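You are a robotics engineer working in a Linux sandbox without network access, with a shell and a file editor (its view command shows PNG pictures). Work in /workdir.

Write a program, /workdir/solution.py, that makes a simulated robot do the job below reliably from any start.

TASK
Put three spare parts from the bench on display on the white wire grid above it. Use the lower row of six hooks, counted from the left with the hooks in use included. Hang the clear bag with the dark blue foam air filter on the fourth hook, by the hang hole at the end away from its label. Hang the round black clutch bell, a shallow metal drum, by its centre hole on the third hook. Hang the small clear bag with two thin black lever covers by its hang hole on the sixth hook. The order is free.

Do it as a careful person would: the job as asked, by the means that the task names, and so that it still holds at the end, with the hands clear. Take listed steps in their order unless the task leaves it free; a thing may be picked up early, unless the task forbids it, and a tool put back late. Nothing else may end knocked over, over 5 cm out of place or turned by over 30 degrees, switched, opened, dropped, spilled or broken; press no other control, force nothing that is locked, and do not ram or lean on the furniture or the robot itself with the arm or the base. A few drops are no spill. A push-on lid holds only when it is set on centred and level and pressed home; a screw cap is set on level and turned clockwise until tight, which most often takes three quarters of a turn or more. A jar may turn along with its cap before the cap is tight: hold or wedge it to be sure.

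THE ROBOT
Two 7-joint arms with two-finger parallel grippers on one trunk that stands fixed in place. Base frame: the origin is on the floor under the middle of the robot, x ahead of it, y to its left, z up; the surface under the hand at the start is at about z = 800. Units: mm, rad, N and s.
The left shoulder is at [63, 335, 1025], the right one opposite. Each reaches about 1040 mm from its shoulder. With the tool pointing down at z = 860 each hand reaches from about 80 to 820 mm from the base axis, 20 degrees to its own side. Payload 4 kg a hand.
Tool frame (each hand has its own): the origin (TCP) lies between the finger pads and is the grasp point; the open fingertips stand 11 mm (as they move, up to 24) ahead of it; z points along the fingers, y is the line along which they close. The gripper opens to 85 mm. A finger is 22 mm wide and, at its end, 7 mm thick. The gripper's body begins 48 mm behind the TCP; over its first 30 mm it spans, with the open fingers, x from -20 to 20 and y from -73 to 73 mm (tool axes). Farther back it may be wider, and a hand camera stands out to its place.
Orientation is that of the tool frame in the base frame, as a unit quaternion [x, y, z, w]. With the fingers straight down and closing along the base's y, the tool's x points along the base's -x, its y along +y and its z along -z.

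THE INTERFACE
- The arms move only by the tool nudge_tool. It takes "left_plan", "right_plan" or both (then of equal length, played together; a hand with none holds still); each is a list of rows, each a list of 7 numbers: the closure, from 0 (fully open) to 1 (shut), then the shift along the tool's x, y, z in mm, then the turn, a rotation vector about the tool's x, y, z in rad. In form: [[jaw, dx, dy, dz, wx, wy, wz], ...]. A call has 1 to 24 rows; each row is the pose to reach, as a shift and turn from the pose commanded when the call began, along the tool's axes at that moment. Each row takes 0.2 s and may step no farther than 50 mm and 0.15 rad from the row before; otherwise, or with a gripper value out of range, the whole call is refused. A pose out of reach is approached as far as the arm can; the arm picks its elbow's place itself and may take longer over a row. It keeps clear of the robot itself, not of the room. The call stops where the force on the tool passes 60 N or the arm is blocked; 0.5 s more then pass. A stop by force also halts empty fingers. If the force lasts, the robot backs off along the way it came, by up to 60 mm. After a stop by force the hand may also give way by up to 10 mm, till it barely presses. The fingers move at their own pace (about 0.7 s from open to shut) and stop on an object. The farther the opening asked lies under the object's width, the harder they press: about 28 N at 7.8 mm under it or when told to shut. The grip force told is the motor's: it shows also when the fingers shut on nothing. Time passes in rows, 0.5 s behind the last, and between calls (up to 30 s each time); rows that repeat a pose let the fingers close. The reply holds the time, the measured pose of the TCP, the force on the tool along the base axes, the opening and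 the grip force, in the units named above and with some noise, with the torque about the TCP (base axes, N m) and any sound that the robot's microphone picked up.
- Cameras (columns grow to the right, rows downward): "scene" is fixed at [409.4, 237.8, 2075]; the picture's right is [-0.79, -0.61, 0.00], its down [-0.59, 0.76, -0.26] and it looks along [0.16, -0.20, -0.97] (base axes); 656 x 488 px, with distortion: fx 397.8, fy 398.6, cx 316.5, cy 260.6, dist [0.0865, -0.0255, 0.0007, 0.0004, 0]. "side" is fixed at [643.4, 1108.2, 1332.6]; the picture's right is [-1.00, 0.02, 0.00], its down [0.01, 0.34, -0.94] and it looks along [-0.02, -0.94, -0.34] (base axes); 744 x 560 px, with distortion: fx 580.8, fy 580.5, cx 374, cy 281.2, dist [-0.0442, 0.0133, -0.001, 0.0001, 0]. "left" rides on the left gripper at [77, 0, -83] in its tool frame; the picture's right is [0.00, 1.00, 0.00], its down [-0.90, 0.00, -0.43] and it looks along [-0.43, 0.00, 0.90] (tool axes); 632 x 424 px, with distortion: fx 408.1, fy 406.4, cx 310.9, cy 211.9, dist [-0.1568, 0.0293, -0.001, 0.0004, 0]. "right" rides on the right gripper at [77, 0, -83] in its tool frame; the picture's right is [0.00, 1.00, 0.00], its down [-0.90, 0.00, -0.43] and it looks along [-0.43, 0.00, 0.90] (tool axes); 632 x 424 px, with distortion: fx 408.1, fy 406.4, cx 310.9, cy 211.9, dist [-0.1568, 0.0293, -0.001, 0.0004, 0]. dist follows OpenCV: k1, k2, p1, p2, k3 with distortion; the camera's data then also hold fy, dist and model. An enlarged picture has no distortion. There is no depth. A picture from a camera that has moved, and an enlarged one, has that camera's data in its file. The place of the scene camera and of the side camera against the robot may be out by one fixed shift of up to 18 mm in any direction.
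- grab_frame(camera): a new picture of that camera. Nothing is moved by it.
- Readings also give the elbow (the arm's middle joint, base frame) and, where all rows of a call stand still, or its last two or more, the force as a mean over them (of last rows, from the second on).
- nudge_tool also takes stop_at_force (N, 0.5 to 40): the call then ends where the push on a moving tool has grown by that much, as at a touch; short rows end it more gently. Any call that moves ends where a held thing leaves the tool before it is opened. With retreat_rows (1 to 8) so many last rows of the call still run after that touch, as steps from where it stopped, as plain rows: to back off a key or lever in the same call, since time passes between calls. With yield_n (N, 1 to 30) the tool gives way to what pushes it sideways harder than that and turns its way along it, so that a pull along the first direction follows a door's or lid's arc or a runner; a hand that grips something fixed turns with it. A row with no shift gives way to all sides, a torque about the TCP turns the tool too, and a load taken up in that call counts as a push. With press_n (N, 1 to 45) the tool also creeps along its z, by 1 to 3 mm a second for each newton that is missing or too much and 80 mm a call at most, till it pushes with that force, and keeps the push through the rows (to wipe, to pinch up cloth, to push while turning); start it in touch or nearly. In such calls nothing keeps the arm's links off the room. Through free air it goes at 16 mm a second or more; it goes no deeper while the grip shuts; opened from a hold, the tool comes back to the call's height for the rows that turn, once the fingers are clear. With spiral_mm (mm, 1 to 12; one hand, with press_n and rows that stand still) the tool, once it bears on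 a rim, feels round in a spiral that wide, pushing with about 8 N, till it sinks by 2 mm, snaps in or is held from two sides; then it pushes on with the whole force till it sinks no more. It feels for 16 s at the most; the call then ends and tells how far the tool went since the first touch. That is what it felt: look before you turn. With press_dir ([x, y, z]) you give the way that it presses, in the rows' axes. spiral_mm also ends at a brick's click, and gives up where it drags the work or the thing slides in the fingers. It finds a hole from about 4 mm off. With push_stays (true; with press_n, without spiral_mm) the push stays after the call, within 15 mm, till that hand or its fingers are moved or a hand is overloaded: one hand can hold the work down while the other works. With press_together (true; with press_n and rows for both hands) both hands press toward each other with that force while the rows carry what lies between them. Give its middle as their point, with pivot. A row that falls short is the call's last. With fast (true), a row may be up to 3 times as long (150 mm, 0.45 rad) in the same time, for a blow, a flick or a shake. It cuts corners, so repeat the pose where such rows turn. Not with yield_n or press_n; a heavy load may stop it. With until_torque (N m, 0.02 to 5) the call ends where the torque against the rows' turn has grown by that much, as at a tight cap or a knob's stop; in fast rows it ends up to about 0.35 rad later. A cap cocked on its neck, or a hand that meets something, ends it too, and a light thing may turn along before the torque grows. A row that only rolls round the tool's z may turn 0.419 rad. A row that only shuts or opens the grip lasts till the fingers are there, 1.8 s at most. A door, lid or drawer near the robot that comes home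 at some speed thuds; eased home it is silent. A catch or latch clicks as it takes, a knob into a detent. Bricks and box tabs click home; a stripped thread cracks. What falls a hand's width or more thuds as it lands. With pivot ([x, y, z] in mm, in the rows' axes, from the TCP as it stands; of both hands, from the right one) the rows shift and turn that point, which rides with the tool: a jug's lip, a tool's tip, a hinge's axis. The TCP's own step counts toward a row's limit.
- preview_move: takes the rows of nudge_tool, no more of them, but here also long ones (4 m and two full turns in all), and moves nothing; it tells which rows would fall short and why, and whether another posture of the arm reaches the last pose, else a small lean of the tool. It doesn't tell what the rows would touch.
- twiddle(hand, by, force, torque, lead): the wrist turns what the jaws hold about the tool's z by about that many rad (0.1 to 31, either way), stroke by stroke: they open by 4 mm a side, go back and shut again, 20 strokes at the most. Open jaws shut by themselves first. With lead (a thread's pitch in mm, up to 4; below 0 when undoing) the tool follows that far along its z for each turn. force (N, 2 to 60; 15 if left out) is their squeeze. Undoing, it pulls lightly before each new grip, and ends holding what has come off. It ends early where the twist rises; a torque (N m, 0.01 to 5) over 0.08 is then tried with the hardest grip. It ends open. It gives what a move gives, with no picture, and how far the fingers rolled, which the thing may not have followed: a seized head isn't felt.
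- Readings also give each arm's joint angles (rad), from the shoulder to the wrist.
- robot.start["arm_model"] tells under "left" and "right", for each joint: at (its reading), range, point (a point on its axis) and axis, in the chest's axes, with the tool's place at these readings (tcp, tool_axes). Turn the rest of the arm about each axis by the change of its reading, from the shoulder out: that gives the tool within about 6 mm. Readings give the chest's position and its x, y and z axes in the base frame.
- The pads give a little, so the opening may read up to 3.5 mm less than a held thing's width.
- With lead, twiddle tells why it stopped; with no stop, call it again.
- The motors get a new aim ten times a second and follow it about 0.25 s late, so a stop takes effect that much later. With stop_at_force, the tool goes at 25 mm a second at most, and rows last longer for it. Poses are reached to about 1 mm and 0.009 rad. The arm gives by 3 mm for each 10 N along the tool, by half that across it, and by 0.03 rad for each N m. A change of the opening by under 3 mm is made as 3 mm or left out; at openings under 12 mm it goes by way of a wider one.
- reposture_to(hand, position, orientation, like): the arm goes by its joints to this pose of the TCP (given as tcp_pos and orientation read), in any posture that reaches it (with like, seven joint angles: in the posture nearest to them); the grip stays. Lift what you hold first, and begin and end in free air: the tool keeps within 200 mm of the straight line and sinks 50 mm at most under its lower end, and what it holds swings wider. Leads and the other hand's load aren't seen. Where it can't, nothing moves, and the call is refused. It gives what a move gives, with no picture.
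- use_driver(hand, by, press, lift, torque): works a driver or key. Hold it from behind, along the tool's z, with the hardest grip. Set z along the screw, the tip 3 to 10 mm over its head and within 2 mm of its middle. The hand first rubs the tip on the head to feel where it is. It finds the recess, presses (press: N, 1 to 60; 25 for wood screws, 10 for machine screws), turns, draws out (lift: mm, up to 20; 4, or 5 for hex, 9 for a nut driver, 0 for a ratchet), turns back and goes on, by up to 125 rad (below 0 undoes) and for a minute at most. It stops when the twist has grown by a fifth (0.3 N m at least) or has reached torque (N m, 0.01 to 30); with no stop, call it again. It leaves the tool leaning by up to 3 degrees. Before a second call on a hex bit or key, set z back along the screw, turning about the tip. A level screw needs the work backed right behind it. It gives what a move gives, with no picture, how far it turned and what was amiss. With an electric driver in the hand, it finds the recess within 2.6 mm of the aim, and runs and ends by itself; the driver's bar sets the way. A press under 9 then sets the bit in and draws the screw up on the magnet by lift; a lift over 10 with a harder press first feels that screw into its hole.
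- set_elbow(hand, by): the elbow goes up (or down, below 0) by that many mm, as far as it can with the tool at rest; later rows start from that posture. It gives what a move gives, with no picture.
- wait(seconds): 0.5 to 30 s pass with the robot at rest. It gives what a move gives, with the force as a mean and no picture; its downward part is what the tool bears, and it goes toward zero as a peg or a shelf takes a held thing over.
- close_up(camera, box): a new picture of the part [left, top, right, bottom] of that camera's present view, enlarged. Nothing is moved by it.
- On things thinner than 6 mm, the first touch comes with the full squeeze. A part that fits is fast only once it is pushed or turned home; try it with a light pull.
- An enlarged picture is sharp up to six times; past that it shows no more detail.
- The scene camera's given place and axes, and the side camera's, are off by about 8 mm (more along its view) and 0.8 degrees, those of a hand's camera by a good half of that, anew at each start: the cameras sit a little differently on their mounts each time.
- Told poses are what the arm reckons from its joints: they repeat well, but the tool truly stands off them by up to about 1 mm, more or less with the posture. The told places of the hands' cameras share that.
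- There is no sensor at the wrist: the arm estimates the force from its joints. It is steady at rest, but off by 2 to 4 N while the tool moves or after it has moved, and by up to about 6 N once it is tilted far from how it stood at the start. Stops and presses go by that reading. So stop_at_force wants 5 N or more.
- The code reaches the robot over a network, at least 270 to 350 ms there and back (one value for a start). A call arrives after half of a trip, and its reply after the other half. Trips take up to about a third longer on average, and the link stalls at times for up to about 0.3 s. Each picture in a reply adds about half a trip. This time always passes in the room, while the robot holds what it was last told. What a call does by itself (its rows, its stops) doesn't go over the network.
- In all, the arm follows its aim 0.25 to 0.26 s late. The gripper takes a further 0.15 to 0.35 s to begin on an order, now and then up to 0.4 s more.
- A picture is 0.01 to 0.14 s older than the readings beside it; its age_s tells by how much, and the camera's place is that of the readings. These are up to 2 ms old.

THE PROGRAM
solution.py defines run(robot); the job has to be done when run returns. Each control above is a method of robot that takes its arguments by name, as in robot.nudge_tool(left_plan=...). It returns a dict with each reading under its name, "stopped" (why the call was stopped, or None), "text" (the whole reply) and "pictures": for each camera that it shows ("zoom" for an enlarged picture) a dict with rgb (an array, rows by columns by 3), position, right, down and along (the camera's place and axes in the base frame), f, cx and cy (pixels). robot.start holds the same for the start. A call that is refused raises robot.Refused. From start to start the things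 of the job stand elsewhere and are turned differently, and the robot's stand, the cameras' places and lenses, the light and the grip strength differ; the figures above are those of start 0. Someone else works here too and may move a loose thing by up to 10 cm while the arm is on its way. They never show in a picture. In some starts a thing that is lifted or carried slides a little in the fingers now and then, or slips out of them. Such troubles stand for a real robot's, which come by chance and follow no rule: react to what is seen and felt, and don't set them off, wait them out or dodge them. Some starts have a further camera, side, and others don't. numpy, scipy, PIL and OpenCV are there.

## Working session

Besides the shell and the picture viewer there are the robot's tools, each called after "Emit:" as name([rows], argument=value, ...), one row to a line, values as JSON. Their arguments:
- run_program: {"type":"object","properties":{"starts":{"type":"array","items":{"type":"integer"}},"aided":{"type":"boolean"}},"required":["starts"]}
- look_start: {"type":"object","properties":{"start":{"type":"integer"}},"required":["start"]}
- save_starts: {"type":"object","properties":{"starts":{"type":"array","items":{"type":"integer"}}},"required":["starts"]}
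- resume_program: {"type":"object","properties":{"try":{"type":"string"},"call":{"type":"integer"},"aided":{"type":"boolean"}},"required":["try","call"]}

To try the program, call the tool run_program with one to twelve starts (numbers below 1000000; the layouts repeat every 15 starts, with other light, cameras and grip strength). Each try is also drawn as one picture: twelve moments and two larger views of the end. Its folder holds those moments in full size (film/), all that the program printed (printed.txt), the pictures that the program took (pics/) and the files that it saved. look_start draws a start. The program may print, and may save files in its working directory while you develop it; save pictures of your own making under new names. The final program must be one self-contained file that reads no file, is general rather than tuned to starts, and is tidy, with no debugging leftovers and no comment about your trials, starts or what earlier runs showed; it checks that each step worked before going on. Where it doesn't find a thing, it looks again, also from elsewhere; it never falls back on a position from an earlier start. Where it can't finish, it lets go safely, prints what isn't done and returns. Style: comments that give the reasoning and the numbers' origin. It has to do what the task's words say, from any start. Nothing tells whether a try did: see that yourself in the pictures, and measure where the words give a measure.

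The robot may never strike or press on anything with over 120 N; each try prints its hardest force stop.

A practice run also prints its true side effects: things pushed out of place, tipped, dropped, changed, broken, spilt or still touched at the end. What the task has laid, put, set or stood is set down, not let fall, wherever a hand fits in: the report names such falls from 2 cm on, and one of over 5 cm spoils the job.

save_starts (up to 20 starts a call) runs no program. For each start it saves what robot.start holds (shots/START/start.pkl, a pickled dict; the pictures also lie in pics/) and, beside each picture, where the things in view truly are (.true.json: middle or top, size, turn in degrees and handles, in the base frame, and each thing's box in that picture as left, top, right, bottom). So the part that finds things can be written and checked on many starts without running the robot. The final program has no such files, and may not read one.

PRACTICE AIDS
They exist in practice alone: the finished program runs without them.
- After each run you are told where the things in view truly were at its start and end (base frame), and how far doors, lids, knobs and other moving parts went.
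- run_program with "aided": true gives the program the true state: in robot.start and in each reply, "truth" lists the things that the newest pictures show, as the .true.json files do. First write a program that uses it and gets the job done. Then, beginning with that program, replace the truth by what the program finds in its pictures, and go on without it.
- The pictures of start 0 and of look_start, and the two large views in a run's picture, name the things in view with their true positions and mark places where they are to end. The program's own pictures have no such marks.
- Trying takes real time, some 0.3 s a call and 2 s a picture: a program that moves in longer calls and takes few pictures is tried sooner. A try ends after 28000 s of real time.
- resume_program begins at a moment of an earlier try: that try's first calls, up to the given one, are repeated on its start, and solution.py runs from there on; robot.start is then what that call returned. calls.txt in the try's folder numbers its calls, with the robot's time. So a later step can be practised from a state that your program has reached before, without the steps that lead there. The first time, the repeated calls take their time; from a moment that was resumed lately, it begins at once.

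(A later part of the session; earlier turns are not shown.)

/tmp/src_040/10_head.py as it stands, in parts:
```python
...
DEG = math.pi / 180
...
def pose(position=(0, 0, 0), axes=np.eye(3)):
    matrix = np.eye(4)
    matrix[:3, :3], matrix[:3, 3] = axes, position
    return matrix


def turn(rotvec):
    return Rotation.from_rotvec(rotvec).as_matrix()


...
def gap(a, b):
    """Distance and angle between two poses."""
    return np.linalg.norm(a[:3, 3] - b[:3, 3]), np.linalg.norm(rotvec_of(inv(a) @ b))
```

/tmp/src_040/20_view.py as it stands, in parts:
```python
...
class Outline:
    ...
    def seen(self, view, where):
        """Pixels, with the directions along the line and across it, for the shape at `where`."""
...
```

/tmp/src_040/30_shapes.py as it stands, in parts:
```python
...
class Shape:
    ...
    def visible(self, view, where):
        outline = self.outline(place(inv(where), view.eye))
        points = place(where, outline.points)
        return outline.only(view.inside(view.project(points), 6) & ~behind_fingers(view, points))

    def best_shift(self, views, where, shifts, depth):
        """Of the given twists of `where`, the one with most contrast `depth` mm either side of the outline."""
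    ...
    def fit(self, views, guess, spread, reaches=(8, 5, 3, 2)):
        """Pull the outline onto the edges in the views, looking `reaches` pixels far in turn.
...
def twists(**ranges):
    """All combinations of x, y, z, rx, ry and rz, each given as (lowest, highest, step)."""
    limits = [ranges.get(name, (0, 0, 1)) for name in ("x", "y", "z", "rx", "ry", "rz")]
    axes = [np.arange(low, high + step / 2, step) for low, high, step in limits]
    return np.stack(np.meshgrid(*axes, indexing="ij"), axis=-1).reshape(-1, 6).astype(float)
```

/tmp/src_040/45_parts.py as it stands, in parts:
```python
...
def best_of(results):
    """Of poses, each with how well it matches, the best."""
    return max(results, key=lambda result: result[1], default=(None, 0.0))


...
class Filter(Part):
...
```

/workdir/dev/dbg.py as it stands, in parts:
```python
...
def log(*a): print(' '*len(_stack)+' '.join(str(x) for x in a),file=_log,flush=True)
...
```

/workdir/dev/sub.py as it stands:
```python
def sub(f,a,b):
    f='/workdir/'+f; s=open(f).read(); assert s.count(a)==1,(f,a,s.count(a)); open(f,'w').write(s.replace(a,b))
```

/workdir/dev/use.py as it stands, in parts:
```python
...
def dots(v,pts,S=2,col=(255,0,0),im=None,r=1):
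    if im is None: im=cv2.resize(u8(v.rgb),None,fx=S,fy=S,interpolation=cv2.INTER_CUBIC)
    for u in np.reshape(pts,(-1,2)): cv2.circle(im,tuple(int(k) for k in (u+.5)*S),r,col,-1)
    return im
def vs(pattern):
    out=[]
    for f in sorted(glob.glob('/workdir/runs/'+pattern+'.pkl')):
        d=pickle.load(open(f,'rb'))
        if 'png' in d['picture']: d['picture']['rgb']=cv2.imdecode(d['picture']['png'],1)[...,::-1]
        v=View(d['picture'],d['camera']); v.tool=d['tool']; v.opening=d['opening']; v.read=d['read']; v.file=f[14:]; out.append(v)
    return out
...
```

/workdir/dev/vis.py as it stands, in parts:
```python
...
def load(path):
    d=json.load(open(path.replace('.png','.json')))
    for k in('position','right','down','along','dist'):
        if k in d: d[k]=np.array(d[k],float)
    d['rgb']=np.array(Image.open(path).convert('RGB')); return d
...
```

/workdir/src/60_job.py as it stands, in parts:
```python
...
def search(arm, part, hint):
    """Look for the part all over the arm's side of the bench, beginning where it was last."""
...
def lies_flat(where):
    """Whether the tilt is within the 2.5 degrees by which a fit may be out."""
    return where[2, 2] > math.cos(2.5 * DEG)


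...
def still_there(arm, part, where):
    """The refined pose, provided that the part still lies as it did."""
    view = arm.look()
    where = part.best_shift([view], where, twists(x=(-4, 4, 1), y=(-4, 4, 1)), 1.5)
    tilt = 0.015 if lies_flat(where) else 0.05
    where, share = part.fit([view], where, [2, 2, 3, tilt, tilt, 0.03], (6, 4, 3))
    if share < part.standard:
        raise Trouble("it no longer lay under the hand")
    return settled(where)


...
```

```bash
cd /workdir; cat > /tmp/t2.py <<'E'
import re,glob
rows=[]
for d in sorted(glob.glob('/workdir/runs/03[089]_*')+glob.glob('/workdir/runs/040_*')):
    L=open(d+'/log.txt').read().split('\n')
    for i,l in enumerate(L):
        m=re.search(r'pic (v\d+_(\w+?)_(look_in_hand|still_there|hangs))',l)
        if m:
            sh=[];j=i+1
            while ' fit ' in L[j]:
                sh.append(float(re.search(r'share (\S+)',L[j])[1])); p=re.search(r'\[(.*?)\]',L[j])[1]; j+=1
            if sh and max(sh)<0.84: rows.append((max(sh),d[14:],m[1],p))
for r in sorted(rows): print(*r)
E
python3 /tmp/t2.py
```

```text
0.03 040_start2324 v040_Bell_still_there 306.9 342.9 815.7
0.03 040_start8330 v040_Bell_still_there 425.1 433.5 812.4
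0.04 038_start308 v040_Bell_still_there 307.  375.1 812. 
0.04 038_start309 v040_Bell_still_there 384.5  29.5 813. 
0.05 038_start300 v042_Bell_still_there 333.9 458.  809.6
0.05 038_start306 v040_Bell_still_there 485.8  41.7 812.3
0.05 039_start322 v040_Bell_still_there 339.6 465.4 811.2
0.07 040_start6328 v051_Bell_still_there 317.9 452.2 813.5
0.07 040_start7329 v047_Bell_still_there 380.2  32.7 813.8
0.08 039_start313 v021_Filter_still_there 583.4 316.1 809.2
0.09 040_start10332 v021_Filter_still_there 531.  361.4 807.4
0.1 030_start207 v021_Filter_still_there 535.9 357.8 810.1
0.11 030_start112 v072_Covers_hangs  990.  -217.7 1062.7
0.13 038_start303 v021_Filter_still_there 621.3 268.3 807.6
0.16 039_start319 v021_Filter_still_there 517.7 308.7 806.8
0.17 039_start316 v021_Filter_still_there 498.1 309.2 807.3
0.21 030_start214 v028_Filter_still_there 517.7 305.9 807.2
0.22 030_start112 v073_Covers_hangs 1008.1 -217.4 1055.3
0.3 030_start205 v021_Filter_still_there 524.8 263.5 808.9
0.33 039_start315 v021_Filter_still_there 547.7 312.  807.7
0.68 039_start316 v026_Filter_still_there 552.4 295.5 808.2
0.72 030_start112 v070_Covers_look_in_hand 350.3 -65.6 882. 
0.72 039_start322 v068_Covers_look_in_hand 349.9 -64.6 881.7
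0.74 038_start307 v062_Covers_look_in_hand 349.4 -64.4 881.4
0.75 039_start318 v061_Covers_look_in_hand 383.4  56.4 882.4
0.76 038_start303 v067_Covers_look_in_hand 382.5  55.4 881.3
0.8 030_start213 v062_Covers_look_in_hand 383.   54.1 881.6
0.81 038_start305 v022_Filter_still_there 622.8 329.6 809.2
0.81 040_start1323 v061_Covers_look_in_hand 382.8  54.5 881.8
0.83 038_start300 v027_Filter_look_in_hand  910.1   74.7 1029.2
0.83 039_start315 v027_Filter_still_there 612.7 313.1 808.4
```

```bash
cd /workdir; grep -n -A45 "EXC still_there" runs/039_start316/log.txt | grep -E "pic|= spot|= hover|still_there|fit Filter.*moved" | grep -E "pic|=|EXC|share 0.[6-9]" | cut -c1-150 | head -48; cat > /tmp/t1.py <<'E'
exec(open('/workdir/dev/use.py').read())
import re
L=open('/workdir/runs/039_start316/log.txt').read().split('\n')
i=[k for k,l in enumerate(L) if 'v026_Filter_still' in l][0]
m=re.search(r'\[(.*?)\]\[(.*?)\]',L[i+1]); w=pose(np.array(m[1].split(),float),turn(np.array(m[2].split(),float)*DEG))
v=vs('039_start316/v026*')[0]; p=Filter()
cv2.imwrite('/tmp/b.png',dots(v,p.visible(v,w).seen(v,w)[0])[...,::-1])
E
python3 /tmp/t1.py
```

```text
77:   EXC still_there Trouble('it no longer lay under the hand')
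78-  EXC pick Trouble('it no longer lay under the hand')
84-   pic v022_Filter_spot
85-   fit Filter [556.5 296.2 806.2][ 0.3 -0.1 -0.4] share 0.98 moved [ 0.8  0.6 -2.2][ 0.3 -0.1  1.1]
86-   fit Filter [560.5 296.2 806.2][ -0.3  -0.4 179.6] share 0.98 moved [-0.3 -0.6 -2.2][-0.3  0.2 -0.4]
87-   fit Filter [539.4 296.3 806. ][ 0.2 -0.4 -0.5] share 0.60 moved [ 0.8  0.1 -2.4][ 0.2 -0.4 -1.5]
88-   fit Filter [543.5 296.3 806.2][ -0.4  -0.6 179.5] share 0.60 moved [-1.9  0.2 -2.2][-0.4  0.3 -1.5]
89-   fit Filter [556.4 296.2 806.2][ 0.3 -0.6 -0.4] share 0.98 moved [ -1.5   1.2 -13.3][11.1 24.   3. ]
90-   fit Filter [549.7 296.2 801.6][-36.1  -0.  175.5] share 0.67 moved [  6.5  -1.5 -14.7][-11.1  -1.3  -1. ]
91-   fit Filter [543.2 297.2 810.6][ -4.1 -31.2   2.1] share 0.70 moved [-10.5  -0.6 -13.3][-5.4  5.  -0.1]
92-   fit Filter [546.6 297.7 815. ][  49.    -6.6 -170.8] share 0.72 moved [  9.7   0.5 -11.7][ 5.6 -4.1  1.6]
93-   fit Filter [556.4 296.2 806.6][ 1.8 -0.4 -0.4] share 0.98 moved [ -2.6 -13.4 -31.2][-22.8  10.3  -2.9]
94-   fit Filter [560.4 296.2 806.6][ -1.1  -2.6 179.6] share 0.98 moved [  1.7  13.8 -31.9][ 22.9 -10.   -2.9]
95-   fit Filter [560.5 296.2 806.2][ -0.1  -0.4 179.6] share 0.98 moved [10.8  0.6 -2.2][-0.3  0.1  0.6]
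97-   fit Filter [560.5 296.2 806.2][  0.2  -1.4 179.5] share 0.98 moved [ -1.5   2.4 -12.3][11.9 23.4  3.6]
98-   fit Filter [556.6 296.2 806.2][ 1.   0.4 -0.5] share 0.98 moved [ -0.6  -2.8 -13.8][-11.8 -23.2   3.6]
99-   fit Filter [560.5 296.2 806. ][  0.1   0.8 179.6] share 0.98 moved [ -1.7  -7.7 -22.4][-23.1  12.6  -2.5]
100-   fit Filter [556.5 296.3 806.1][-0.4  0.2 -0.4] share 0.98 moved [ -0.6   8.  -23.1][ 23.2 -12.5  -2.5]
101-   fit Filter [560.5 296.2 806.4][ -0.2  -2.2 179.5] share 0.98 moved [ -0.6  13.5 -31.5][23.  11.3  3.7]
102-   fit Filter [556.5 296.2 806.5][ 1.7  0.  -0.4] share 0.98 moved [ -0.7 -15.3 -32.1][-22.8 -10.9   2.2]
103-   pic v023_Filter_spot
104-   fit Filter [556.6 296.  807.3][ 0.2  0.1 -0.5] share 0.98 moved [ 1.6 -0.2  1.1][-0.1  0.2 -0. ]
105-   fit Filter [560.6 296.  807.3][  0.3  -0.5 179.5] share 0.99 moved [0.4 0.2 1.1][ 0.  -0.3 -0. ]
106-  = spot ([556.6 296.  807.3][ 0.2  0.1 -0.5], 0.976)  cpu 3.0
110-   pic v024_Filter_spot
111-   fit Filter [555.7 295.6 807.5][ 0.5  0.3 -0.5] share 0.96 moved [ 0.8  0.8 -0.9][ 0.5  0.3 -0.5]
112-   fit Filter [559.7 295.6 807.6][  0.4  -0.8 179.5] share 0.97 moved [-1.8 -0.8 -0.8][-0.5 -0.3 -0.5]
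121-   fit Filter [555.7 295.6 807.5][ 0.5  0.3 -0.5] share 0.96 moved [ 2.1 -0.4  0.3][ 0.3  0.2 -0.1]
122-   fit Filter [559.7 295.6 807.5][  0.4  -0.8 179.5] share 0.97 moved [-1.6  0.5  0.3][-0.3 -0.2 -1.6]
132:   EXC still_there Trouble('it no longer lay under the hand')
133-  EXC pick Trouble('it no longer lay under the hand')
139-   pic v027_Filter_spot
142-   fit Filter [565.9 297.  807. ][  4.5   5.4 179.6] share 0.69 moved [ 5.8  0.1 -1.4][ 3.5 -2.9  0.7]
143-   fit Filter [562.3 296.9 804. ][-0.4 -0.5 -0.4] share 0.68 moved [-8.  -0.4 -4.4][-0.4 -0.5  0.6]
148-   fit Filter [565.7 297.6 814.1][ -20.9  -22.4 -175. ] share 0.80 moved [  3.2 -11.  -25.4][-9.  -0.4  1.4]
149-   fit Filter [561.6 297.7 814.2][-15.   14.5   2.6] share 0.81 moved [ -2.7  11.3 -26.2][8.4 1.3 1.8]
158-   pic v028_Filter_spot
160-   fit Filter [559.9 296.5 806.8][  0.8  -0.6 179.5] share 0.98 moved [-1.3  0.4  1.8][-0.3 -0.1 -0. ]
161-  = spot ([555.9 296.6 806.9][ 0.3  0.5 -0.5], 0.996)  cpu 3.5
165-   pic v029_Filter_spot
166-   fit Filter [555.8 295.8 807.1][ 0.3  0.4 -0.5] share 0.97 moved [ 0.8 -0.3 -1.3][ 0.3  0.4 -0.5]
167-   fit Filter [559.8 295.7 807.1][  0.6  -0.3 179.5] share 0.96 moved [-1.8  0.3 -1.3][-0.2 -0.4 -0.5]
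176-   fit Filter [555.8 295.8 807.1][ 0.3  0.4 -0.5] share 0.97 moved [ 1.4 -0.8  0.3][ 0.  -0.1 -0. ]
177-   fit Filter [559.8 295.7 807.1][  0.6  -0.4 179.5] share 0.96 moved [-2.4  0.8  0.3][0.1 0.1 0. ]
```

View /tmp/b.png

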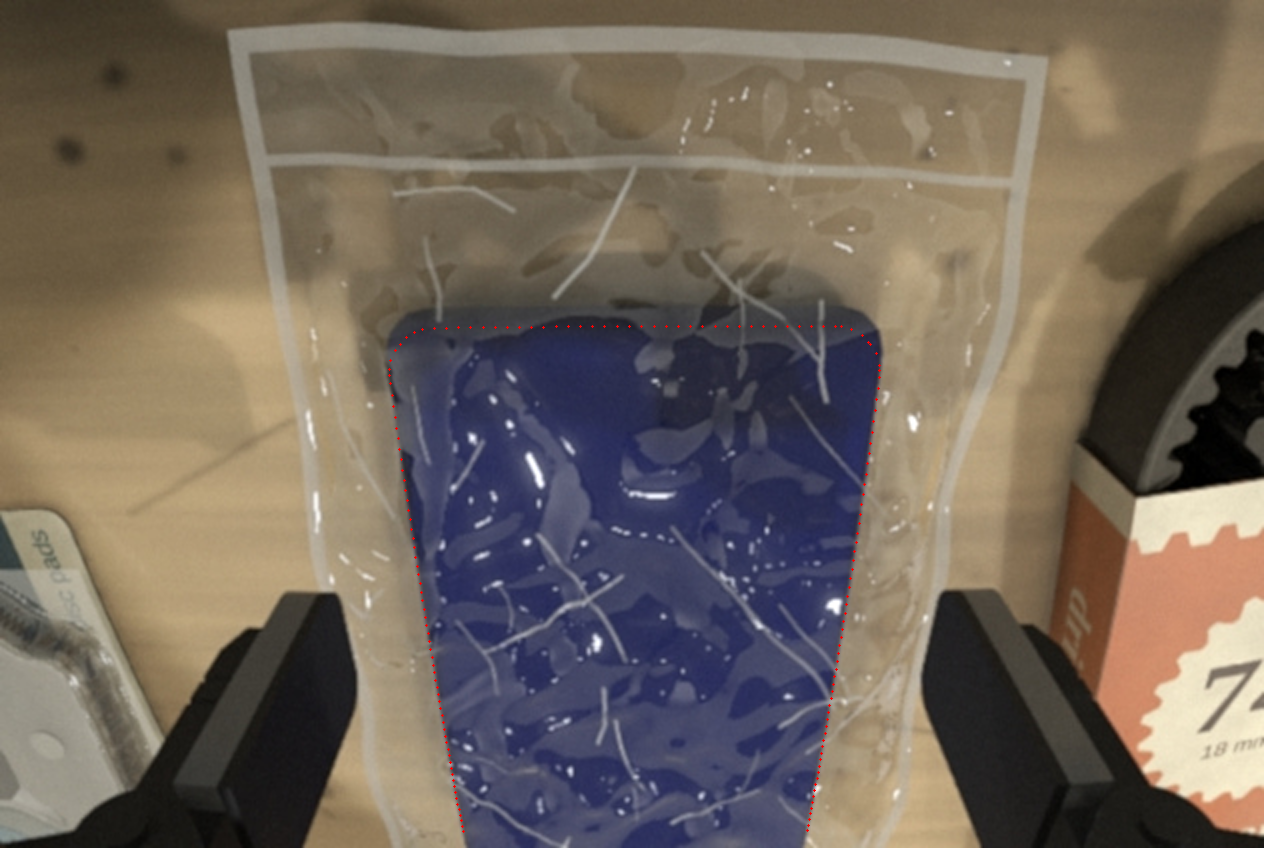

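```bash
cd /workdir; python3 - <<'E'
exec(open('dev/sub.py').read())
sub('src/60_job.py','''    where = part.best_shift([view], where, twists(x=(-4, 4, 1), y=(-4, 4, 1)), 1.5)
    tilt = 0.015 if lies_flat(where) else 0.05
    where, share = part.fit([view], where, [2, 2, 3, tilt, tilt, 0.03], (6, 4, 3))
''','''    # The shift may be drawn to the border of a glare, so the pose as it stands is tried too.
    guesses = where, part.best_shift([view], where, twists(x=(-4, 4, 1), y=(-4, 4, 1)), 1.5)
    tilt = 0.015 if lies_flat(where) else 0.05
    where, share = best_of([part.fit([view], guess, [2, 2, 3, tilt, tilt, 0.03], (6, 4, 3)) for guess in guesses])
''')
E
cat > /tmp/t3.py <<'E'
exec(open('/workdir/dev/use.py').read())
import re
def P(l):
    m=re.search(r'\[(.*?)\]\[(.*?)\]',l); return pose(np.array(m[1].split(),float),turn(np.array(m[2].split(),float)*DEG))
res=[]
for d in sorted(glob.glob('/workdir/runs/03[89]_*')+glob.glob('/workdir/runs/040_*')):
    L=open(d+'/log.txt').read().split('\n'); w=None
    for i,l in enumerate(L):
        if re.search(r'= (hover_over|still_there) ',l): w=P(l)
        m=re.search(r'pic (v\d+_(\w+?)_still_there)',l)
        if m:
            v=vs(d[14:]+'/'+m[1])[0]; part=globals()[m[2]]()
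            gs=w,part.best_shift([v],w,twists(x=(-4,4,1),y=(-4,4,1)),1.5)
            r=[part.fit([v],g,[2,2,3,.015,.015,.03],(6,4,3)) for g in gs]
            res.append((r[1][1],best_of(r)[1],gap(best_of(r)[0],r[1][0])[0],d[14:],m[1]))
print(len(res))
for r in sorted(res):
    if r[0]<0.86 or r[2]>1: print('%.2f -> %.2f  differs %.1f'%r[:3],*r[3:])
E
python3 /tmp/t3.py
```

```text
272
0.03 -> 0.07  differs 5.0 038_start308 v040_Bell_still_there
0.03 -> 0.04  differs 4.2 038_start309 v040_Bell_still_there
0.05 -> 0.05  differs 0.0 040_start6328 v051_Bell_still_there
0.05 -> 0.13  differs 5.7 039_start313 v021_Filter_still_there
0.05 -> 0.05  differs 0.0 038_start306 v040_Bell_still_there
0.05 -> 0.05  differs 0.0 040_start2324 v040_Bell_still_there
0.05 -> 0.05  differs 0.0 040_start8330 v040_Bell_still_there
0.05 -> 0.07  differs 1.5 040_start7329 v047_Bell_still_there
0.09 -> 0.09  differs 0.0 038_start300 v042_Bell_still_there
0.10 -> 0.10  differs 0.0 039_start322 v040_Bell_still_there
0.10 -> 0.10  differs 0.0 040_start10332 v021_Filter_still_there
0.12 -> 0.13  differs 3.2 038_start303 v021_Filter_still_there
0.16 -> 0.16  differs 0.0 039_start319 v021_Filter_still_there
0.18 -> 0.18  differs 0.0 039_start316 v021_Filter_still_there
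0.31 -> 0.32  differs 0.3 039_start315 v021_Filter_still_there
0.73 -> 0.95  differs 2.1 039_start316 v026_Filter_still_there
0.80 -> 0.80  differs 0.0 038_start305 v022_Filter_still_there
0.80 -> 0.85  differs 0.0 039_start315 v027_Filter_still_there
0.84 -> 0.84  differs 0.0 038_start309 v046_Bell_still_there
0.85 -> 0.85  differs 0.0 040_start7329 v053_Bell_still_there
0.86 -> 0.86  differs 0.0 040_start2324 v022_Filter_still_there
```

```bash
cd /workdir; cat src/*.py > solution.py; rm -rf /tmp/src_041; cp -r src /tmp/src_041; python3 -c "import ast;ast.parse(open('solution.py').read())"; awk 'length>120' solution.py | wc -l; grep -n -E "open\(|pickle|truth|log\(f|development|imwrite|sleep" solution.py; grep -n -B3 -A1 "^# -----" solution.py | grep -c "" ; grep -n -B3 "^def find_camera" solution.py; wc -l solution.py; md5sum solution.py
```

```text
0
59
868-
869-
870-
871:def find_camera(arm):
1307 solution.py
3c3c16c3e440b72d0f5330951712ccd1  solution.py
```

Emit:
run_program(starts=[51000,51001,51002,51003,51004,51005,51006,51007,51008,51009,51010,51011])

```text
start 51000: the program ran to its end; ended at 442 s after 224 calls; force stops 0; side effects: none; picture: runs/041_start51000/film.png
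truly, at the start (base frame, mm): air filter pack middle [546.0, 310.0, 808.0], turned -90.0 degrees; fourth lower bench hook top [980.0, 75.0, 1130.0], turned -90.0 degrees; clutch bell middle [331.0, 458.0, 812.0], turned 50.0 degrees; third lower bench hook top [980.0, 225.0, 1130.0], turned -90.0 degrees; lever cover pack middle [322.0, -79.0, 808.0], turned -111.0 degrees; sixth lower bench hook top [980.0, -225.0, 1130.0], turned -90.0 degrees
truly, at the end (base frame, mm): air filter pack middle [963.0, 75.0, 1027.0], turned -90.0 degrees; fourth lower bench hook top [980.0, 75.0, 1130.0], turned -90.0 degrees; clutch bell middle [961.0, 225.0, 1123.0], turned 90.0 degrees; third lower bench hook top [980.0, 225.0, 1130.0], turned -90.0 degrees; lever cover pack middle [964.0, -225.0, 1065.0], turned -90.0 degrees; sixth lower bench hook top [980.0, -225.0, 1130.0], turned -90.0 degrees; front brake pad pack middle [557.0, 456.0, 805.0], turned -87.0 degrees; bearing pack middle [549.0, 609.0, 806.0], turned -93.0 degrees; indicator bulb middle [650.0, -476.0, 832.0], turned 180.0 degrees; indicator bulb middle [650.0, -511.0, 832.0], turned 180.0 degrees; blackened bulb middle [650.0, -546.0, 832.0], turned 180.0 degrees; bulb rack middle [650.0, -530.0, 812.0], turned 180.0 degrees; stock slip pad middle [525.0, 780.0, 804.0], turned -87.0 degrees
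truly, parts that move: plugs drawer slides from 0 (shut) to 330 (open) mm: 0 at the start, 0 to 0 on the way, 0 at the end; sundries drawer slides from 0 (shut) to 330 (open) mm: 0 at the start, 0 to 0 on the way, 0 at the end; degreaser spray bottle trigger turns from 0 (shut) to 20 (open) degrees: -0 at the start, -0 to -0 on the way, -0 at the end; tester power switch turns from -12 (shut) to 12 (open) degrees: -12 at the start, -12 to -12 on the way, -12 at the end; test button slides from 0 (shut) to 4 (open) mm: -0 at the start, -0 to -0 on the way, -0 at the end; brakes drawer slides from 0 (shut) to 330 (open) mm: 0 at the start, 0 to 0 on the way, 0 at the end
the bag with the air filter: seen hanging on hook 4
the clutch bell: it was not in the fingers
the clutch bell: seen hanging on hook 3
the bag of lever covers: it slid toward the fingertips
the bag of lever covers: seen hanging on hook 6

start 51001: the program ran to its end; ended at 443 s after 222 calls; force stops 0; side effects: none; picture: runs/041_start51001/film.png
truly, at the start (base frame, mm): air filter pack middle [498.0, 310.0, 808.0], turned -90.0 degrees; fourth lower bench hook top [980.0, 75.0, 1130.0], turned -90.0 degrees; clutch bell middle [315.0, 276.0, 812.0], turned -17.0 degrees; third lower bench hook top [980.0, 225.0, 1130.0], turned -90.0 degrees; lever cover pack middle [426.0, 17.0, 808.0], turned -96.0 degrees; sixth lower bench hook top [980.0, -225.0, 1130.0], turned -90.0 degrees; 743 drive belt pack middle [539.0, 161.0, 811.0], turned -83.0 degrees
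truly, at the end (base frame, mm): air filter pack middle [964.0, 75.0, 1027.0], turned -90.0 degrees; fourth lower bench hook top [980.0, 75.0, 1130.0], turned -90.0 degrees; clutch bell middle [961.0, 225.0, 1123.0], turned -90.0 degrees; third lower bench hook top [980.0, 225.0, 1130.0], turned -90.0 degrees; lever cover pack middle [966.0, -225.0, 1065.0], turned -90.0 degrees; sixth lower bench hook top [980.0, -225.0, 1130.0], turned -90.0 degrees; front brake pad pack middle [509.0, 456.0, 805.0], turned -87.0 degrees; bearing pack middle [501.0, 609.0, 806.0], turned -93.0 degrees; indicator bulb middle [650.0, -476.0, 832.0], turned 180.0 degrees; indicator bulb middle [650.0, -511.0, 832.0], turned 180.0 degrees; blackened bulb middle [650.0, -546.0, 832.0], turned 180.0 degrees; bulb rack middle [650.0, -530.0, 812.0], turned 180.0 degrees; stock slip pad middle [477.0, 780.0, 804.0], turned -87.0 degrees
truly, parts that move: plugs drawer slides from 0 (shut) to 330 (open) mm: 0 at the start, 0 to 0 on the way, 0 at the end; sundries drawer slides from 0 (shut) to 330 (open) mm: 0 at the start, 0 to 0 on the way, 0 at the end; degreaser spray bottle trigger turns from 0 (shut) to 20 (open) degrees: -0 at the start, -0 to -0 on the way, -0 at the end; tester power switch turns from -12 (shut) to 12 (open) degrees: -12 at the start, -12 to -12 on the way, -12 at the end; test button slides from 0 (shut) to 4 (open) mm: -0 at the start, -0 to -0 on the way, -0 at the end
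the bag with the air filter: it was not in the fingers
the bag with the air filter: seen hanging on hook 4
the clutch bell: it slid toward the fingertips
the clutch bell: seen hanging on hook 3
the bag of lever covers: seen hanging on hook 6

start 51002: the program ran to its end; ended at 391 s after 200 calls; force stops 0; side effects: none; picture: runs/041_start51002/film.png
truly, at the start (base frame, mm): air filter pack middle [625.0, 360.0, 808.0], turned -90.0 degrees; fourth lower bench hook top [1030.0, 125.0, 1130.0], turned -90.0 degrees; clutch bell middle [401.0, 407.0, 812.0], turned -115.0 degrees; third lower bench hook top [1030.0, 275.0, 1130.0], turned -90.0 degrees; lever cover pack middle [371.0, 181.0, 808.0], turned -10.0 degrees; sixth lower bench hook top [1030.0, -175.0, 1130.0], turned -90.0 degrees
truly, at the end (base frame, mm): air filter pack middle [1016.0, 125.0, 1027.0], turned -90.0 degrees; fourth lower bench hook top [1030.0, 125.0, 1130.0], turned -90.0 degrees; clutch bell middle [1012.0, 275.0, 1123.0], turned -90.0 degrees; third lower bench hook top [1030.0, 275.0, 1130.0], turned -90.0 degrees; lever cover pack middle [1013.0, -175.0, 1065.0], turned -90.0 degrees; sixth lower bench hook top [1030.0, -175.0, 1130.0], turned -90.0 degrees; front brake pad pack middle [636.0, 506.0, 805.0], turned -87.0 degrees; blackened bulb middle [700.0, -497.0, 832.0], turned 180.0 degrees; indicator bulb middle [700.0, -462.0, 832.0], turned 180.0 degrees; indicator bulb middle [700.0, -427.0, 832.0], turned 180.0 degrees; bearing pack middle [628.0, 659.0, 806.0], turned -93.0 degrees; bulb rack middle [700.0, -480.0, 812.0], turned 180.0 degrees
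truly, parts that move: plugs drawer slides from 0 (shut) to 330 (open) mm: 0 at the start, 0 to 0 on the way, 0 at the end; tester power switch turns from -12 (shut) to 12 (open) degrees: -12 at the start, -12 to -12 on the way, -12 at the end; degreaser spray bottle trigger turns from 0 (shut) to 20 (open) degrees: -0 at the start, -0 to -0 on the way, -0 at the end; test button slides from 0 (shut) to 4 (open) mm: -0 at the start, -0 to -0 on the way, -0 at the end
the bag with the air filter: seen hanging on hook 4
the clutch bell: it was not in the fingers
the clutch bell: seen hanging on hook 3
the bag of lever covers: seen hanging on hook 6

start 51003: the program ran to its end; ended at 399 s after 193 calls; force stops 0; side effects: none; picture: runs/041_start51003/film.png
truly, at the start (base frame, mm): air filter pack middle [624.0, 269.0, 808.0], turned 93.0 degrees; fourth lower bench hook top [980.0, 25.0, 1130.0], turned -90.0 degrees; clutch bell middle [305.0, 363.0, 812.0], turned 163.0 degrees; third lower bench hook top [980.0, 175.0, 1130.0], turned -90.0 degrees; lever cover pack middle [383.0, 54.0, 808.0], turned -81.0 degrees; sixth lower bench hook top [980.0, -275.0, 1130.0], turned -90.0 degrees
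truly, at the end (base frame, mm): air filter pack middle [965.0, 25.0, 1027.0], turned -90.0 degrees; fourth lower bench hook top [980.0, 25.0, 1130.0], turned -90.0 degrees; clutch bell middle [961.0, 175.0, 1123.0], turned 91.0 degrees; third lower bench hook top [980.0, 175.0, 1130.0], turned -90.0 degrees; lever cover pack middle [965.0, -275.0, 1065.0], turned -90.0 degrees; sixth lower bench hook top [980.0, -275.0, 1130.0], turned -90.0 degrees; bearing pack middle [578.0, 559.0, 806.0], turned -93.0 degrees; front brake pad pack middle [586.0, 406.0, 805.0], turned -87.0 degrees; indicator bulb middle [650.0, -526.0, 832.0], turned 180.0 degrees; indicator bulb middle [650.0, -561.0, 832.0], turned 180.0 degrees; blackened bulb middle [650.0, -596.0, 832.0], turned 180.0 degrees; bulb rack middle [650.0, -580.0, 812.0], turned 180.0 degrees; sundries drawer middle [443.0, -382.0, 679.0], slid to 0.0 (shut 0.0, open 330.0)
truly, parts that move: sundries drawer slides from 0 (shut) to 330 (open) mm: 0 at the start, 0 to 0 on the way, 0 at the end; plugs drawer slides from 0 (shut) to 330 (open) mm: 0 at the start, 0 to 0 on the way, 0 at the end; brakes drawer slides from 0 (shut) to 330 (open) mm: 0 at the start, 0 to 0 on the way, 0 at the end; degreaser spray bottle trigger turns from 0 (shut) to 20 (open) degrees: -0 at the start, -0 to -0 on the way, -0 at the end; tester power switch turns from -12 (shut) to 12 (open) degrees: -12 at the start, -12 to -12 on the way, -12 at the end; test button slides from 0 (shut) to 4 (open) mm: -0 at the start, -0 to -0 on the way, -0 at the end
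the bag with the air filter: seen hanging on hook 4
the clutch bell: it no longer lay under the hand
the clutch bell: seen hanging on hook 3
the bag of lever covers: seen hanging on hook 6

start 51004: the program ran to its end; ended at 497 s after 265 calls; force stops 0; side effects: none; picture: runs/041_start51004/film.png
truly, at the start (base frame, mm): air filter pack middle [517.0, 310.0, 808.0], turned -90.0 degrees; fourth lower bench hook top [980.0, 75.0, 1130.0], turned -90.0 degrees; clutch bell middle [293.0, 363.0, 812.0], turned 15.0 degrees; third lower bench hook top [980.0, 225.0, 1130.0], turned -90.0 degrees; lever cover pack middle [383.0, -109.0, 808.0], turned -11.0 degrees; sixth lower bench hook top [980.0, -225.0, 1130.0], turned -90.0 degrees
truly, at the end (base frame, mm): air filter pack middle [964.0, 75.0, 1027.0], turned -90.0 degrees; fourth lower bench hook top [980.0, 75.0, 1130.0], turned -90.0 degrees; clutch bell middle [961.0, 225.0, 1123.0], turned 90.0 degrees; third lower bench hook top [980.0, 225.0, 1130.0], turned -90.0 degrees; lever cover pack middle [964.0, -225.0, 1065.0], turned -90.0 degrees; sixth lower bench hook top [980.0, -225.0, 1130.0], turned -90.0 degrees; front brake pad pack middle [528.0, 456.0, 805.0], turned -87.0 degrees; bearing pack middle [520.0, 609.0, 806.0], turned -93.0 degrees; indicator bulb middle [650.0, -476.0, 832.0], turned 180.0 degrees; indicator bulb middle [650.0, -511.0, 832.0], turned 180.0 degrees; blackened bulb middle [650.0, -546.0, 832.0], turned 180.0 degrees; bulb rack middle [650.0, -530.0, 812.0], turned 180.0 degrees; stock slip pad middle [496.0, 780.0, 804.0], turned -87.0 degrees
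truly, parts that move: plugs drawer slides from 0 (shut) to 330 (open) mm: 0 at the start, 0 to 0 on the way, 0 at the end; sundries drawer slides from 0 (shut) to 330 (open) mm: 0 at the start, 0 to 0 on the way, 0 at the end; degreaser spray bottle trigger turns from 0 (shut) to 20 (open) degrees: -0 at the start, -0 to -0 on the way, -0 at the end; tester power switch turns from -12 (shut) to 12 (open) degrees: -12 at the start, -12 to -12 on the way, -12 at the end; test button slides from 0 (shut) to 4 (open) mm: -0 at the start, -0 to -0 on the way, -0 at the end
the bag with the air filter: seen hanging on hook 4
the clutch bell: it was not in the fingers
the clutch bell: seen hanging on hook 3
the bag of lever covers: it did not get to the grid
the bag of lever covers: it has to be fetched back first
the bag of lever covers: seen hanging on hook 6

start 51005: the program ran to its end; ended at 389 s after 190 calls; force stops 0; side effects: none; picture: runs/041_start51005/film.png
truly, at the start (base frame, mm): air filter pack middle [621.0, 330.0, 808.0], turned -90.0 degrees; fourth lower bench hook top [980.0, 75.0, 1130.0], turned -90.0 degrees; clutch bell middle [429.0, 431.0, 812.0], turned 124.0 degrees; third lower bench hook top [980.0, 225.0, 1130.0], turned -90.0 degrees; lever cover pack middle [400.0, -109.0, 808.0], turned -14.0 degrees; sixth lower bench hook top [980.0, -225.0, 1130.0], turned -90.0 degrees
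truly, at the end (base frame, mm): air filter pack middle [965.0, 75.0, 1027.0], turned -90.0 degrees; fourth lower bench hook top [980.0, 75.0, 1130.0], turned -90.0 degrees; clutch bell middle [962.0, 225.0, 1123.0], turned 90.0 degrees; third lower bench hook top [980.0, 225.0, 1130.0], turned -90.0 degrees; lever cover pack middle [965.0, -225.0, 1065.0], turned -90.0 degrees; sixth lower bench hook top [980.0, -225.0, 1130.0], turned -90.0 degrees; indicator bulb middle [650.0, -476.0, 832.0], turned 180.0 degrees; indicator bulb middle [650.0, -511.0, 832.0], turned 180.0 degrees; blackened bulb middle [650.0, -546.0, 832.0], turned 180.0 degrees; front brake pad pack middle [632.0, 476.0, 805.0], turned -87.0 degrees; bulb rack middle [650.0, -530.0, 812.0], turned 180.0 degrees; bearing pack middle [624.0, 629.0, 806.0], turned -93.0 degrees
truly, parts that move: plugs drawer slides from 0 (shut) to 330 (open) mm: 0 at the start, 0 to 0 on the way, 0 at the end; sundries drawer slides from 0 (shut) to 330 (open) mm: 0 at the start, 0 to 0 on the way, 0 at the end; tester power switch turns from -12 (shut) to 12 (open) degrees: -12 at the start, -12 to -12 on the way, -12 at the end; degreaser spray bottle trigger turns from 0 (shut) to 20 (open) degrees: -0 at the start, -0 to -0 on the way, -0 at the end; test button slides from 0 (shut) to 4 (open) mm: -0 at the start, -0 to -0 on the way, -0 at the end; brakes drawer slides from 0 (shut) to 330 (open) mm: 0 at the start, 0 to 0 on the way, 0 at the end
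the bag with the air filter: it no longer lay under the hand
the bag with the air filter: seen hanging on hook 4
the clutch bell: seen hanging on hook 3
the bag of lever covers: seen hanging on hook 6

start 51006: the program ran to its end; ended at 379 s after 187 calls; force stops 0; side effects: none; picture: runs/041_start51006/film.png
truly, at the start (base frame, mm): air filter pack middle [623.0, 260.0, 808.0], turned -90.0 degrees; fourth lower bench hook top [1030.0, 25.0, 1130.0], turned -90.0 degrees; clutch bell middle [486.0, 42.0, 812.0], turned -166.0 degrees; third lower bench hook top [1030.0, 175.0, 1130.0], turned -90.0 degrees; lever cover pack middle [421.0, -134.0, 808.0], turned 86.0 degrees; sixth lower bench hook top [1030.0, -275.0, 1130.0], turned -90.0 degrees
truly, at the end (base frame, mm): air filter pack middle [1015.0, 25.0, 1027.0], turned -90.0 degrees; fourth lower bench hook top [1030.0, 25.0, 1130.0], turned -90.0 degrees; clutch bell middle [1012.0, 174.0, 1123.0], turned -90.0 degrees; third lower bench hook top [1030.0, 175.0, 1130.0], turned -90.0 degrees; lever cover pack middle [1014.0, -275.0, 1065.0], turned -90.0 degrees; sixth lower bench hook top [1030.0, -275.0, 1130.0], turned -90.0 degrees; bearing pack middle [626.0, 559.0, 806.0], turned -93.0 degrees; front brake pad pack middle [634.0, 406.0, 805.0], turned -87.0 degrees; indicator bulb middle [700.0, -527.0, 832.0], turned 180.0 degrees; indicator bulb middle [700.0, -562.0, 832.0], turned 180.0 degrees; blackened bulb middle [700.0, -597.0, 832.0], turned 180.0 degrees; bulb rack middle [700.0, -580.0, 812.0], turned 180.0 degrees; stock slip pad middle [602.0, 730.0, 804.0], turned -87.0 degrees
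truly, parts that move: sundries drawer slides from 0 (shut) to 330 (open) mm: 0 at the start, 0 to 0 on the way, 0 at the end; plugs drawer slides from 0 (shut) to 330 (open) mm: 0 at the start, 0 to 0 on the way, 0 at the end; brakes drawer slides from 0 (shut) to 330 (open) mm: 0 at the start, 0 to 0 on the way, 0 at the end; degreaser spray bottle trigger turns from 0 (shut) to 20 (open) degrees: -0 at the start, -0 to -0 on the way, -0 at the end; tester power switch turns from -12 (shut) to 12 (open) degrees: -12 at the start, -12 to -12 on the way, -12 at the end; test button slides from 0 (shut) to 4 (open) mm: -0 at the start, -0 to -0 on the way, -0 at the end
the bag with the air filter: it no longer lay under the hand
the bag with the air filter: seen hanging on hook 4
the clutch bell: seen hanging on hook 3
the bag of lever covers: seen hanging on hook 6

start 51007: the program ran to its end; ended at 516 s after 253 calls; force stops 0; side effects: none; picture: runs/041_start51007/film.png
truly, at the start (base frame, mm): air filter pack middle [532.0, 310.0, 808.0], turned -90.0 degrees; fourth lower bench hook top [980.0, 75.0, 1130.0], turned -90.0 degrees; clutch bell middle [340.0, 463.0, 812.0], turned 45.0 degrees; third lower bench hook top [980.0, 225.0, 1130.0], turned -90.0 degrees; lever cover pack middle [350.0, -64.0, 808.0], turned -52.0 degrees; sixth lower bench hook top [980.0, -225.0, 1130.0], turned -90.0 degrees
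truly, at the end (base frame, mm): air filter pack middle [965.0, 75.0, 1027.0], turned -90.0 degrees; fourth lower bench hook top [980.0, 75.0, 1130.0], turned -90.0 degrees; clutch bell middle [962.0, 225.0, 1123.0], turned 90.0 degrees; third lower bench hook top [980.0, 225.0, 1130.0], turned -90.0 degrees; lever cover pack middle [964.0, -225.0, 1065.0], turned -90.0 degrees; sixth lower bench hook top [980.0, -225.0, 1130.0], turned -90.0 degrees; front brake pad pack middle [543.0, 456.0, 805.0], turned -87.0 degrees; bearing pack middle [535.0, 609.0, 806.0], turned -93.0 degrees; indicator bulb middle [650.0, -476.0, 832.0], turned 180.0 degrees; indicator bulb middle [650.0, -511.0, 832.0], turned 180.0 degrees; blackened bulb middle [650.0, -546.0, 832.0], turned 180.0 degrees; bulb rack middle [650.0, -530.0, 812.0], turned 180.0 degrees; stock slip pad middle [511.0, 780.0, 804.0], turned -87.0 degrees
truly, parts that move: plugs drawer slides from 0 (shut) to 330 (open) mm: 0 at the start, 0 to 0 on the way, 0 at the end; sundries drawer slides from 0 (shut) to 330 (open) mm: 0 at the start, 0 to 0 on the way, 0 at the end; degreaser spray bottle trigger turns from 0 (shut) to 20 (open) degrees: -0 at the start, -0 to -0 on the way, -0 at the end; tester power switch turns from -12 (shut) to 12 (open) degrees: -12 at the start, -12 to -12 on the way, -12 at the end; test button slides from 0 (shut) to 4 (open) mm: -0 at the start, -0 to -0 on the way, -0 at the end; brakes drawer slides from 0 (shut) to 330 (open) mm: 0 at the start, 0 to 0 on the way, 0 at the end
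the bag with the air filter: seen hanging on hook 4
the clutch bell: it no longer lay under the hand
the clutch bell: it slid toward the fingertips
the clutch bell: seen hanging on hook 3
the bag of lever covers: it was not in the fingers
the bag of lever covers: it was not in the fingers
the bag of lever covers: seen hanging on hook 6

start 51008: the program ran to its end; ended at 390 s after 182 calls; force stops 0; side effects: none; picture: runs/041_start51008/film.png
truly, at the start (base frame, mm): air filter pack middle [520.0, 360.0, 808.0], turned -90.0 degrees; fourth lower bench hook top [980.0, 125.0, 1130.0], turned -90.0 degrees; clutch bell middle [312.0, 379.0, 812.0], turned 71.0 degrees; third lower bench hook top [980.0, 275.0, 1130.0], turned -90.0 degrees; lever cover pack middle [430.0, 44.0, 808.0], turned 169.0 degrees; sixth lower bench hook top [980.0, -175.0, 1130.0], turned -90.0 degrees
truly, at the end (base frame, mm): air filter pack middle [963.0, 125.0, 1027.0], turned -90.0 degrees; fourth lower bench hook top [980.0, 125.0, 1130.0], turned -90.0 degrees; clutch bell middle [963.0, 274.0, 1123.0], turned 90.0 degrees; third lower bench hook top [980.0, 275.0, 1130.0], turned -90.0 degrees; lever cover pack middle [965.0, -175.0, 1065.0], turned -90.0 degrees; sixth lower bench hook top [980.0, -175.0, 1130.0], turned -90.0 degrees; front brake pad pack middle [531.0, 506.0, 805.0], turned -87.0 degrees; bearing pack middle [523.0, 659.0, 806.0], turned -93.0 degrees; blackened bulb middle [650.0, -496.0, 832.0], turned 180.0 degrees; indicator bulb middle [650.0, -461.0, 832.0], turned 180.0 degrees; indicator bulb middle [650.0, -426.0, 832.0], turned 180.0 degrees; bulb rack middle [650.0, -480.0, 812.0], turned 180.0 degrees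; 743 drive belt pack middle [561.0, 211.0, 811.0], turned -83.0 degrees
truly, parts that move: plugs drawer slides from 0 (shut) to 330 (open) mm: 0 at the start, 0 to 0 on the way, 0 at the end; sundries drawer slides from 0 (shut) to 330 (open) mm: 0 at the start, 0 to 0 on the way, 0 at the end; tester power switch turns from -12 (shut) to 12 (open) degrees: -12 at the start, -12 to -12 on the way, -12 at the end; degreaser spray bottle trigger turns from 0 (shut) to 20 (open) degrees: -0 at the start, -0 to -0 on the way, -0 at the end; test button slides from 0 (shut) to 4 (open) mm: -0 at the start, -0 to -0 on the way, -0 at the end
the bag with the air filter: seen hanging on hook 4
the clutch bell: seen hanging on hook 3
the bag of lever covers: seen hanging on hook 6

start 51009: the program ran to its end; ended at 376 s after 178 calls; force stops 0; side effects: none; picture: runs/041_start51009/film.png
truly, at the start (base frame, mm): air filter pack middle [526.0, 260.0, 808.0], turned -90.0 degrees; fourth lower bench hook top [980.0, 25.0, 1130.0], turned -90.0 degrees; clutch bell middle [380.0, 32.0, 812.0], turned 164.0 degrees; third lower bench hook top [980.0, 175.0, 1130.0], turned -90.0 degrees; lever cover pack middle [316.0, -174.0, 808.0], turned 169.0 degrees; sixth lower bench hook top [980.0, -275.0, 1130.0], turned -90.0 degrees; 743 drive belt pack middle [567.0, 111.0, 811.0], turned -83.0 degrees
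truly, at the end (base frame, mm): air filter pack middle [966.0, 25.0, 1027.0], turned -90.0 degrees; fourth lower bench hook top [980.0, 25.0, 1130.0], turned -90.0 degrees; clutch bell middle [962.0, 175.0, 1123.0], turned -89.0 degrees; third lower bench hook top [980.0, 175.0, 1130.0], turned -90.0 degrees; lever cover pack middle [965.0, -275.0, 1065.0], turned -90.0 degrees; sixth lower bench hook top [980.0, -275.0, 1130.0], turned -90.0 degrees; bearing pack middle [529.0, 559.0, 806.0], turned -93.0 degrees; front brake pad pack middle [537.0, 406.0, 805.0], turned -87.0 degrees; indicator bulb middle [650.0, -526.0, 832.0], turned 180.0 degrees; stock slip pad middle [505.0, 730.0, 804.0], turned -87.0 degrees; bulb rack middle [650.0, -580.0, 812.0], turned 180.0 degrees
truly, parts that move: sundries drawer slides from 0 (shut) to 330 (open) mm: 0 at the start, 0 to 0 on the way, 0 at the end; plugs drawer slides from 0 (shut) to 330 (open) mm: 0 at the start, 0 to 0 on the way, 0 at the end; brakes drawer slides from 0 (shut) to 330 (open) mm: 0 at the start, 0 to 0 on the way, 0 at the end; degreaser spray bottle trigger turns from 0 (shut) to 20 (open) degrees: -0 at the start, -0 to -0 on the way, -0 at the end; tester power switch turns from -12 (shut) to 12 (open) degrees: -12 at the start, -12 to -12 on the way, -12 at the end
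the bag with the air filter: seen hanging on hook 4
the clutch bell: seen hanging on hook 3
the bag of lever covers: seen hanging on hook 6

start 51010: the program ran to its end; ended at 369 s after 180 calls; force stops 0; side effects: none; picture: runs/041_start51010/film.png
truly, at the start (base frame, mm): air filter pack middle [521.0, 260.0, 808.0], turned -90.0 degrees; fourth lower bench hook top [980.0, 25.0, 1130.0], turned -90.0 degrees; clutch bell middle [329.0, 297.0, 812.0], turned -92.0 degrees; third lower bench hook top [980.0, 175.0, 1130.0], turned -90.0 degrees; lever cover pack middle [297.0, -284.0, 808.0], turned -13.0 degrees; sixth lower bench hook top [980.0, -275.0, 1130.0], turned -90.0 degrees
truly, at the end (base frame, mm): air filter pack middle [965.0, 25.0, 1027.0], turned -90.0 degrees; fourth lower bench hook top [980.0, 25.0, 1130.0], turned -90.0 degrees; clutch bell middle [961.0, 174.0, 1123.0], turned -90.0 degrees; third lower bench hook top [980.0, 175.0, 1130.0], turned -90.0 degrees; lever cover pack middle [965.0, -275.0, 1065.0], turned -90.0 degrees; sixth lower bench hook top [980.0, -275.0, 1130.0], turned -90.0 degrees; bearing pack middle [524.0, 559.0, 806.0], turned -93.0 degrees; front brake pad pack middle [532.0, 406.0, 805.0], turned -87.0 degrees; indicator bulb middle [650.0, -526.0, 832.0], turned 180.0 degrees; indicator bulb middle [650.0, -561.0, 832.0], turned 180.0 degrees; stock slip pad middle [500.0, 730.0, 804.0], turned -87.0 degrees; bulb rack middle [650.0, -580.0, 812.0], turned 180.0 degrees; sundries drawer middle [443.0, -382.0, 679.0], slid to 0.0 (shut 0.0, open 330.0)
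truly, parts that move: sundries drawer slides from 0 (shut) to 330 (open) mm: 0 at the start, 0 to 0 on the way, 0 at the end; plugs drawer slides from 0 (shut) to 330 (open) mm: 0 at the start, 0 to 0 on the way, 0 at the end; brakes drawer slides from 0 (shut) to 330 (open) mm: 0 at the start, 0 to 0 on the way, 0 at the end; degreaser spray bottle trigger turns from 0 (shut) to 20 (open) degrees: -0 at the start, -0 to -0 on the way, -0 at the end; tester power switch turns from -12 (shut) to 12 (open) degrees: -12 at the start, -12 to -12 on the way, -12 at the end
the bag with the air filter: seen hanging on hook 4
the clutch bell: seen hanging on hook 3
the bag of lever covers: seen hanging on hook 6

start 51011: the program ran to its end; ended at 508 s after 249 calls; force stops 0; side effects: none; picture: runs/041_start51011/film.png
truly, at the start (base frame, mm): air filter pack middle [524.0, 310.0, 808.0], turned -90.0 degrees; fourth lower bench hook top [980.0, 75.0, 1130.0], turned -90.0 degrees; clutch bell middle [317.0, 320.0, 812.0], turned -47.0 degrees; third lower bench hook top [980.0, 225.0, 1130.0], turned -90.0 degrees; lever cover pack middle [353.0, 116.0, 808.0], turned -33.0 degrees; sixth lower bench hook top [980.0, -225.0, 1130.0], turned -90.0 degrees; 743 drive belt pack middle [565.0, 161.0, 811.0], turned -83.0 degrees
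truly, at the end (base frame, mm): air filter pack middle [964.0, 75.0, 1027.0], turned -90.0 degrees; fourth lower bench hook top [980.0, 75.0, 1130.0], turned -90.0 degrees; clutch bell middle [961.0, 224.0, 1123.0], turned -90.0 degrees; third lower bench hook top [980.0, 225.0, 1130.0], turned -90.0 degrees; lever cover pack middle [964.0, -225.0, 1065.0], turned -90.0 degrees; sixth lower bench hook top [980.0, -225.0, 1130.0], turned -90.0 degrees; front brake pad pack middle [535.0, 456.0, 805.0], turned -87.0 degrees; bearing pack middle [527.0, 609.0, 806.0], turned -93.0 degrees; indicator bulb middle [650.0, -476.0, 832.0], turned 180.0 degrees; indicator bulb middle [650.0, -511.0, 832.0], turned 180.0 degrees; blackened bulb middle [650.0, -546.0, 832.0], turned 180.0 degrees; bulb rack middle [650.0, -530.0, 812.0], turned 180.0 degrees; stock slip pad middle [503.0, 780.0, 804.0], turned -87.0 degrees
truly, parts that move: plugs drawer slides from 0 (shut) to 330 (open) mm: 0 at the start, 0 to 0 on the way, 0 at the end; sundries drawer slides from 0 (shut) to 330 (open) mm: 0 at the start, 0 to 0 on the way, 0 at the end; degreaser spray bottle trigger turns from 0 (shut) to 20 (open) degrees: -0 at the start, -0 to -0 on the way, -0 at the end; tester power switch turns from -12 (shut) to 12 (open) degrees: -12 at the start, -12 to -12 on the way, -12 at the end; test button slides from 0 (shut) to 4 (open) mm: -0 at the start, -0 to -0 on the way, -0 at the end
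the bag with the air filter: seen hanging on hook 4
the clutch bell: it was not in the fingers
the clutch bell: seen hanging on hook 3
the bag of lever covers: it slid toward the fingertips
the bag of lever covers: it slid toward the fingertips
the bag of lever covers: seen hanging on hook 6
```

```bash
cd /workdir; sed -i '1{/^$/d}' src/60_job.py; cat src/*.py > solution.py; python3 - <<'E'
import re,glob
s=open('/workdir/solution.py').read(); print('triple blanks:',len(re.findall(r'\n\n\n\n',s)), 'trailing ws:',len(re.findall(r' +\n',s)))
import cv2,numpy as np
d='/workdir/runs/041_start51004'
calls=[l.split() for l in open(d+'/calls.txt')]
pics=sorted(glob.glob(d+'/pics/*.png')); print(len(pics),[p.split('/')[-1] for p in pics[-3:]])
# the last hand picture before each next hook measurement is the check of the hung part
names=[p.split('/')[-1] for p in pics]
pick=[p for p,q in zip(pics,pics[1:]+['zoom']) if 'zoom' not in p and 'zoom' in q]
import json
out=[]
for p in pick:
    j=json.load(open(p[:-4]+'.json'))
    if abs(j['along'][2])<0.8 and j['position'][0]>650: out.append(p)
print([p.split('/')[-1] for p in out])
cv2.imwrite('/tmp/b.png',np.hstack([cv2.imread(p) for p in out[-3:]]))
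E
```

```text
triple blanks: 0 trailing ws: 0
101 ['292_right.png', '294_right.png', '301_right.png']
['092_left.png', '174_left.png', '227_right.png', '301_right.png']
```

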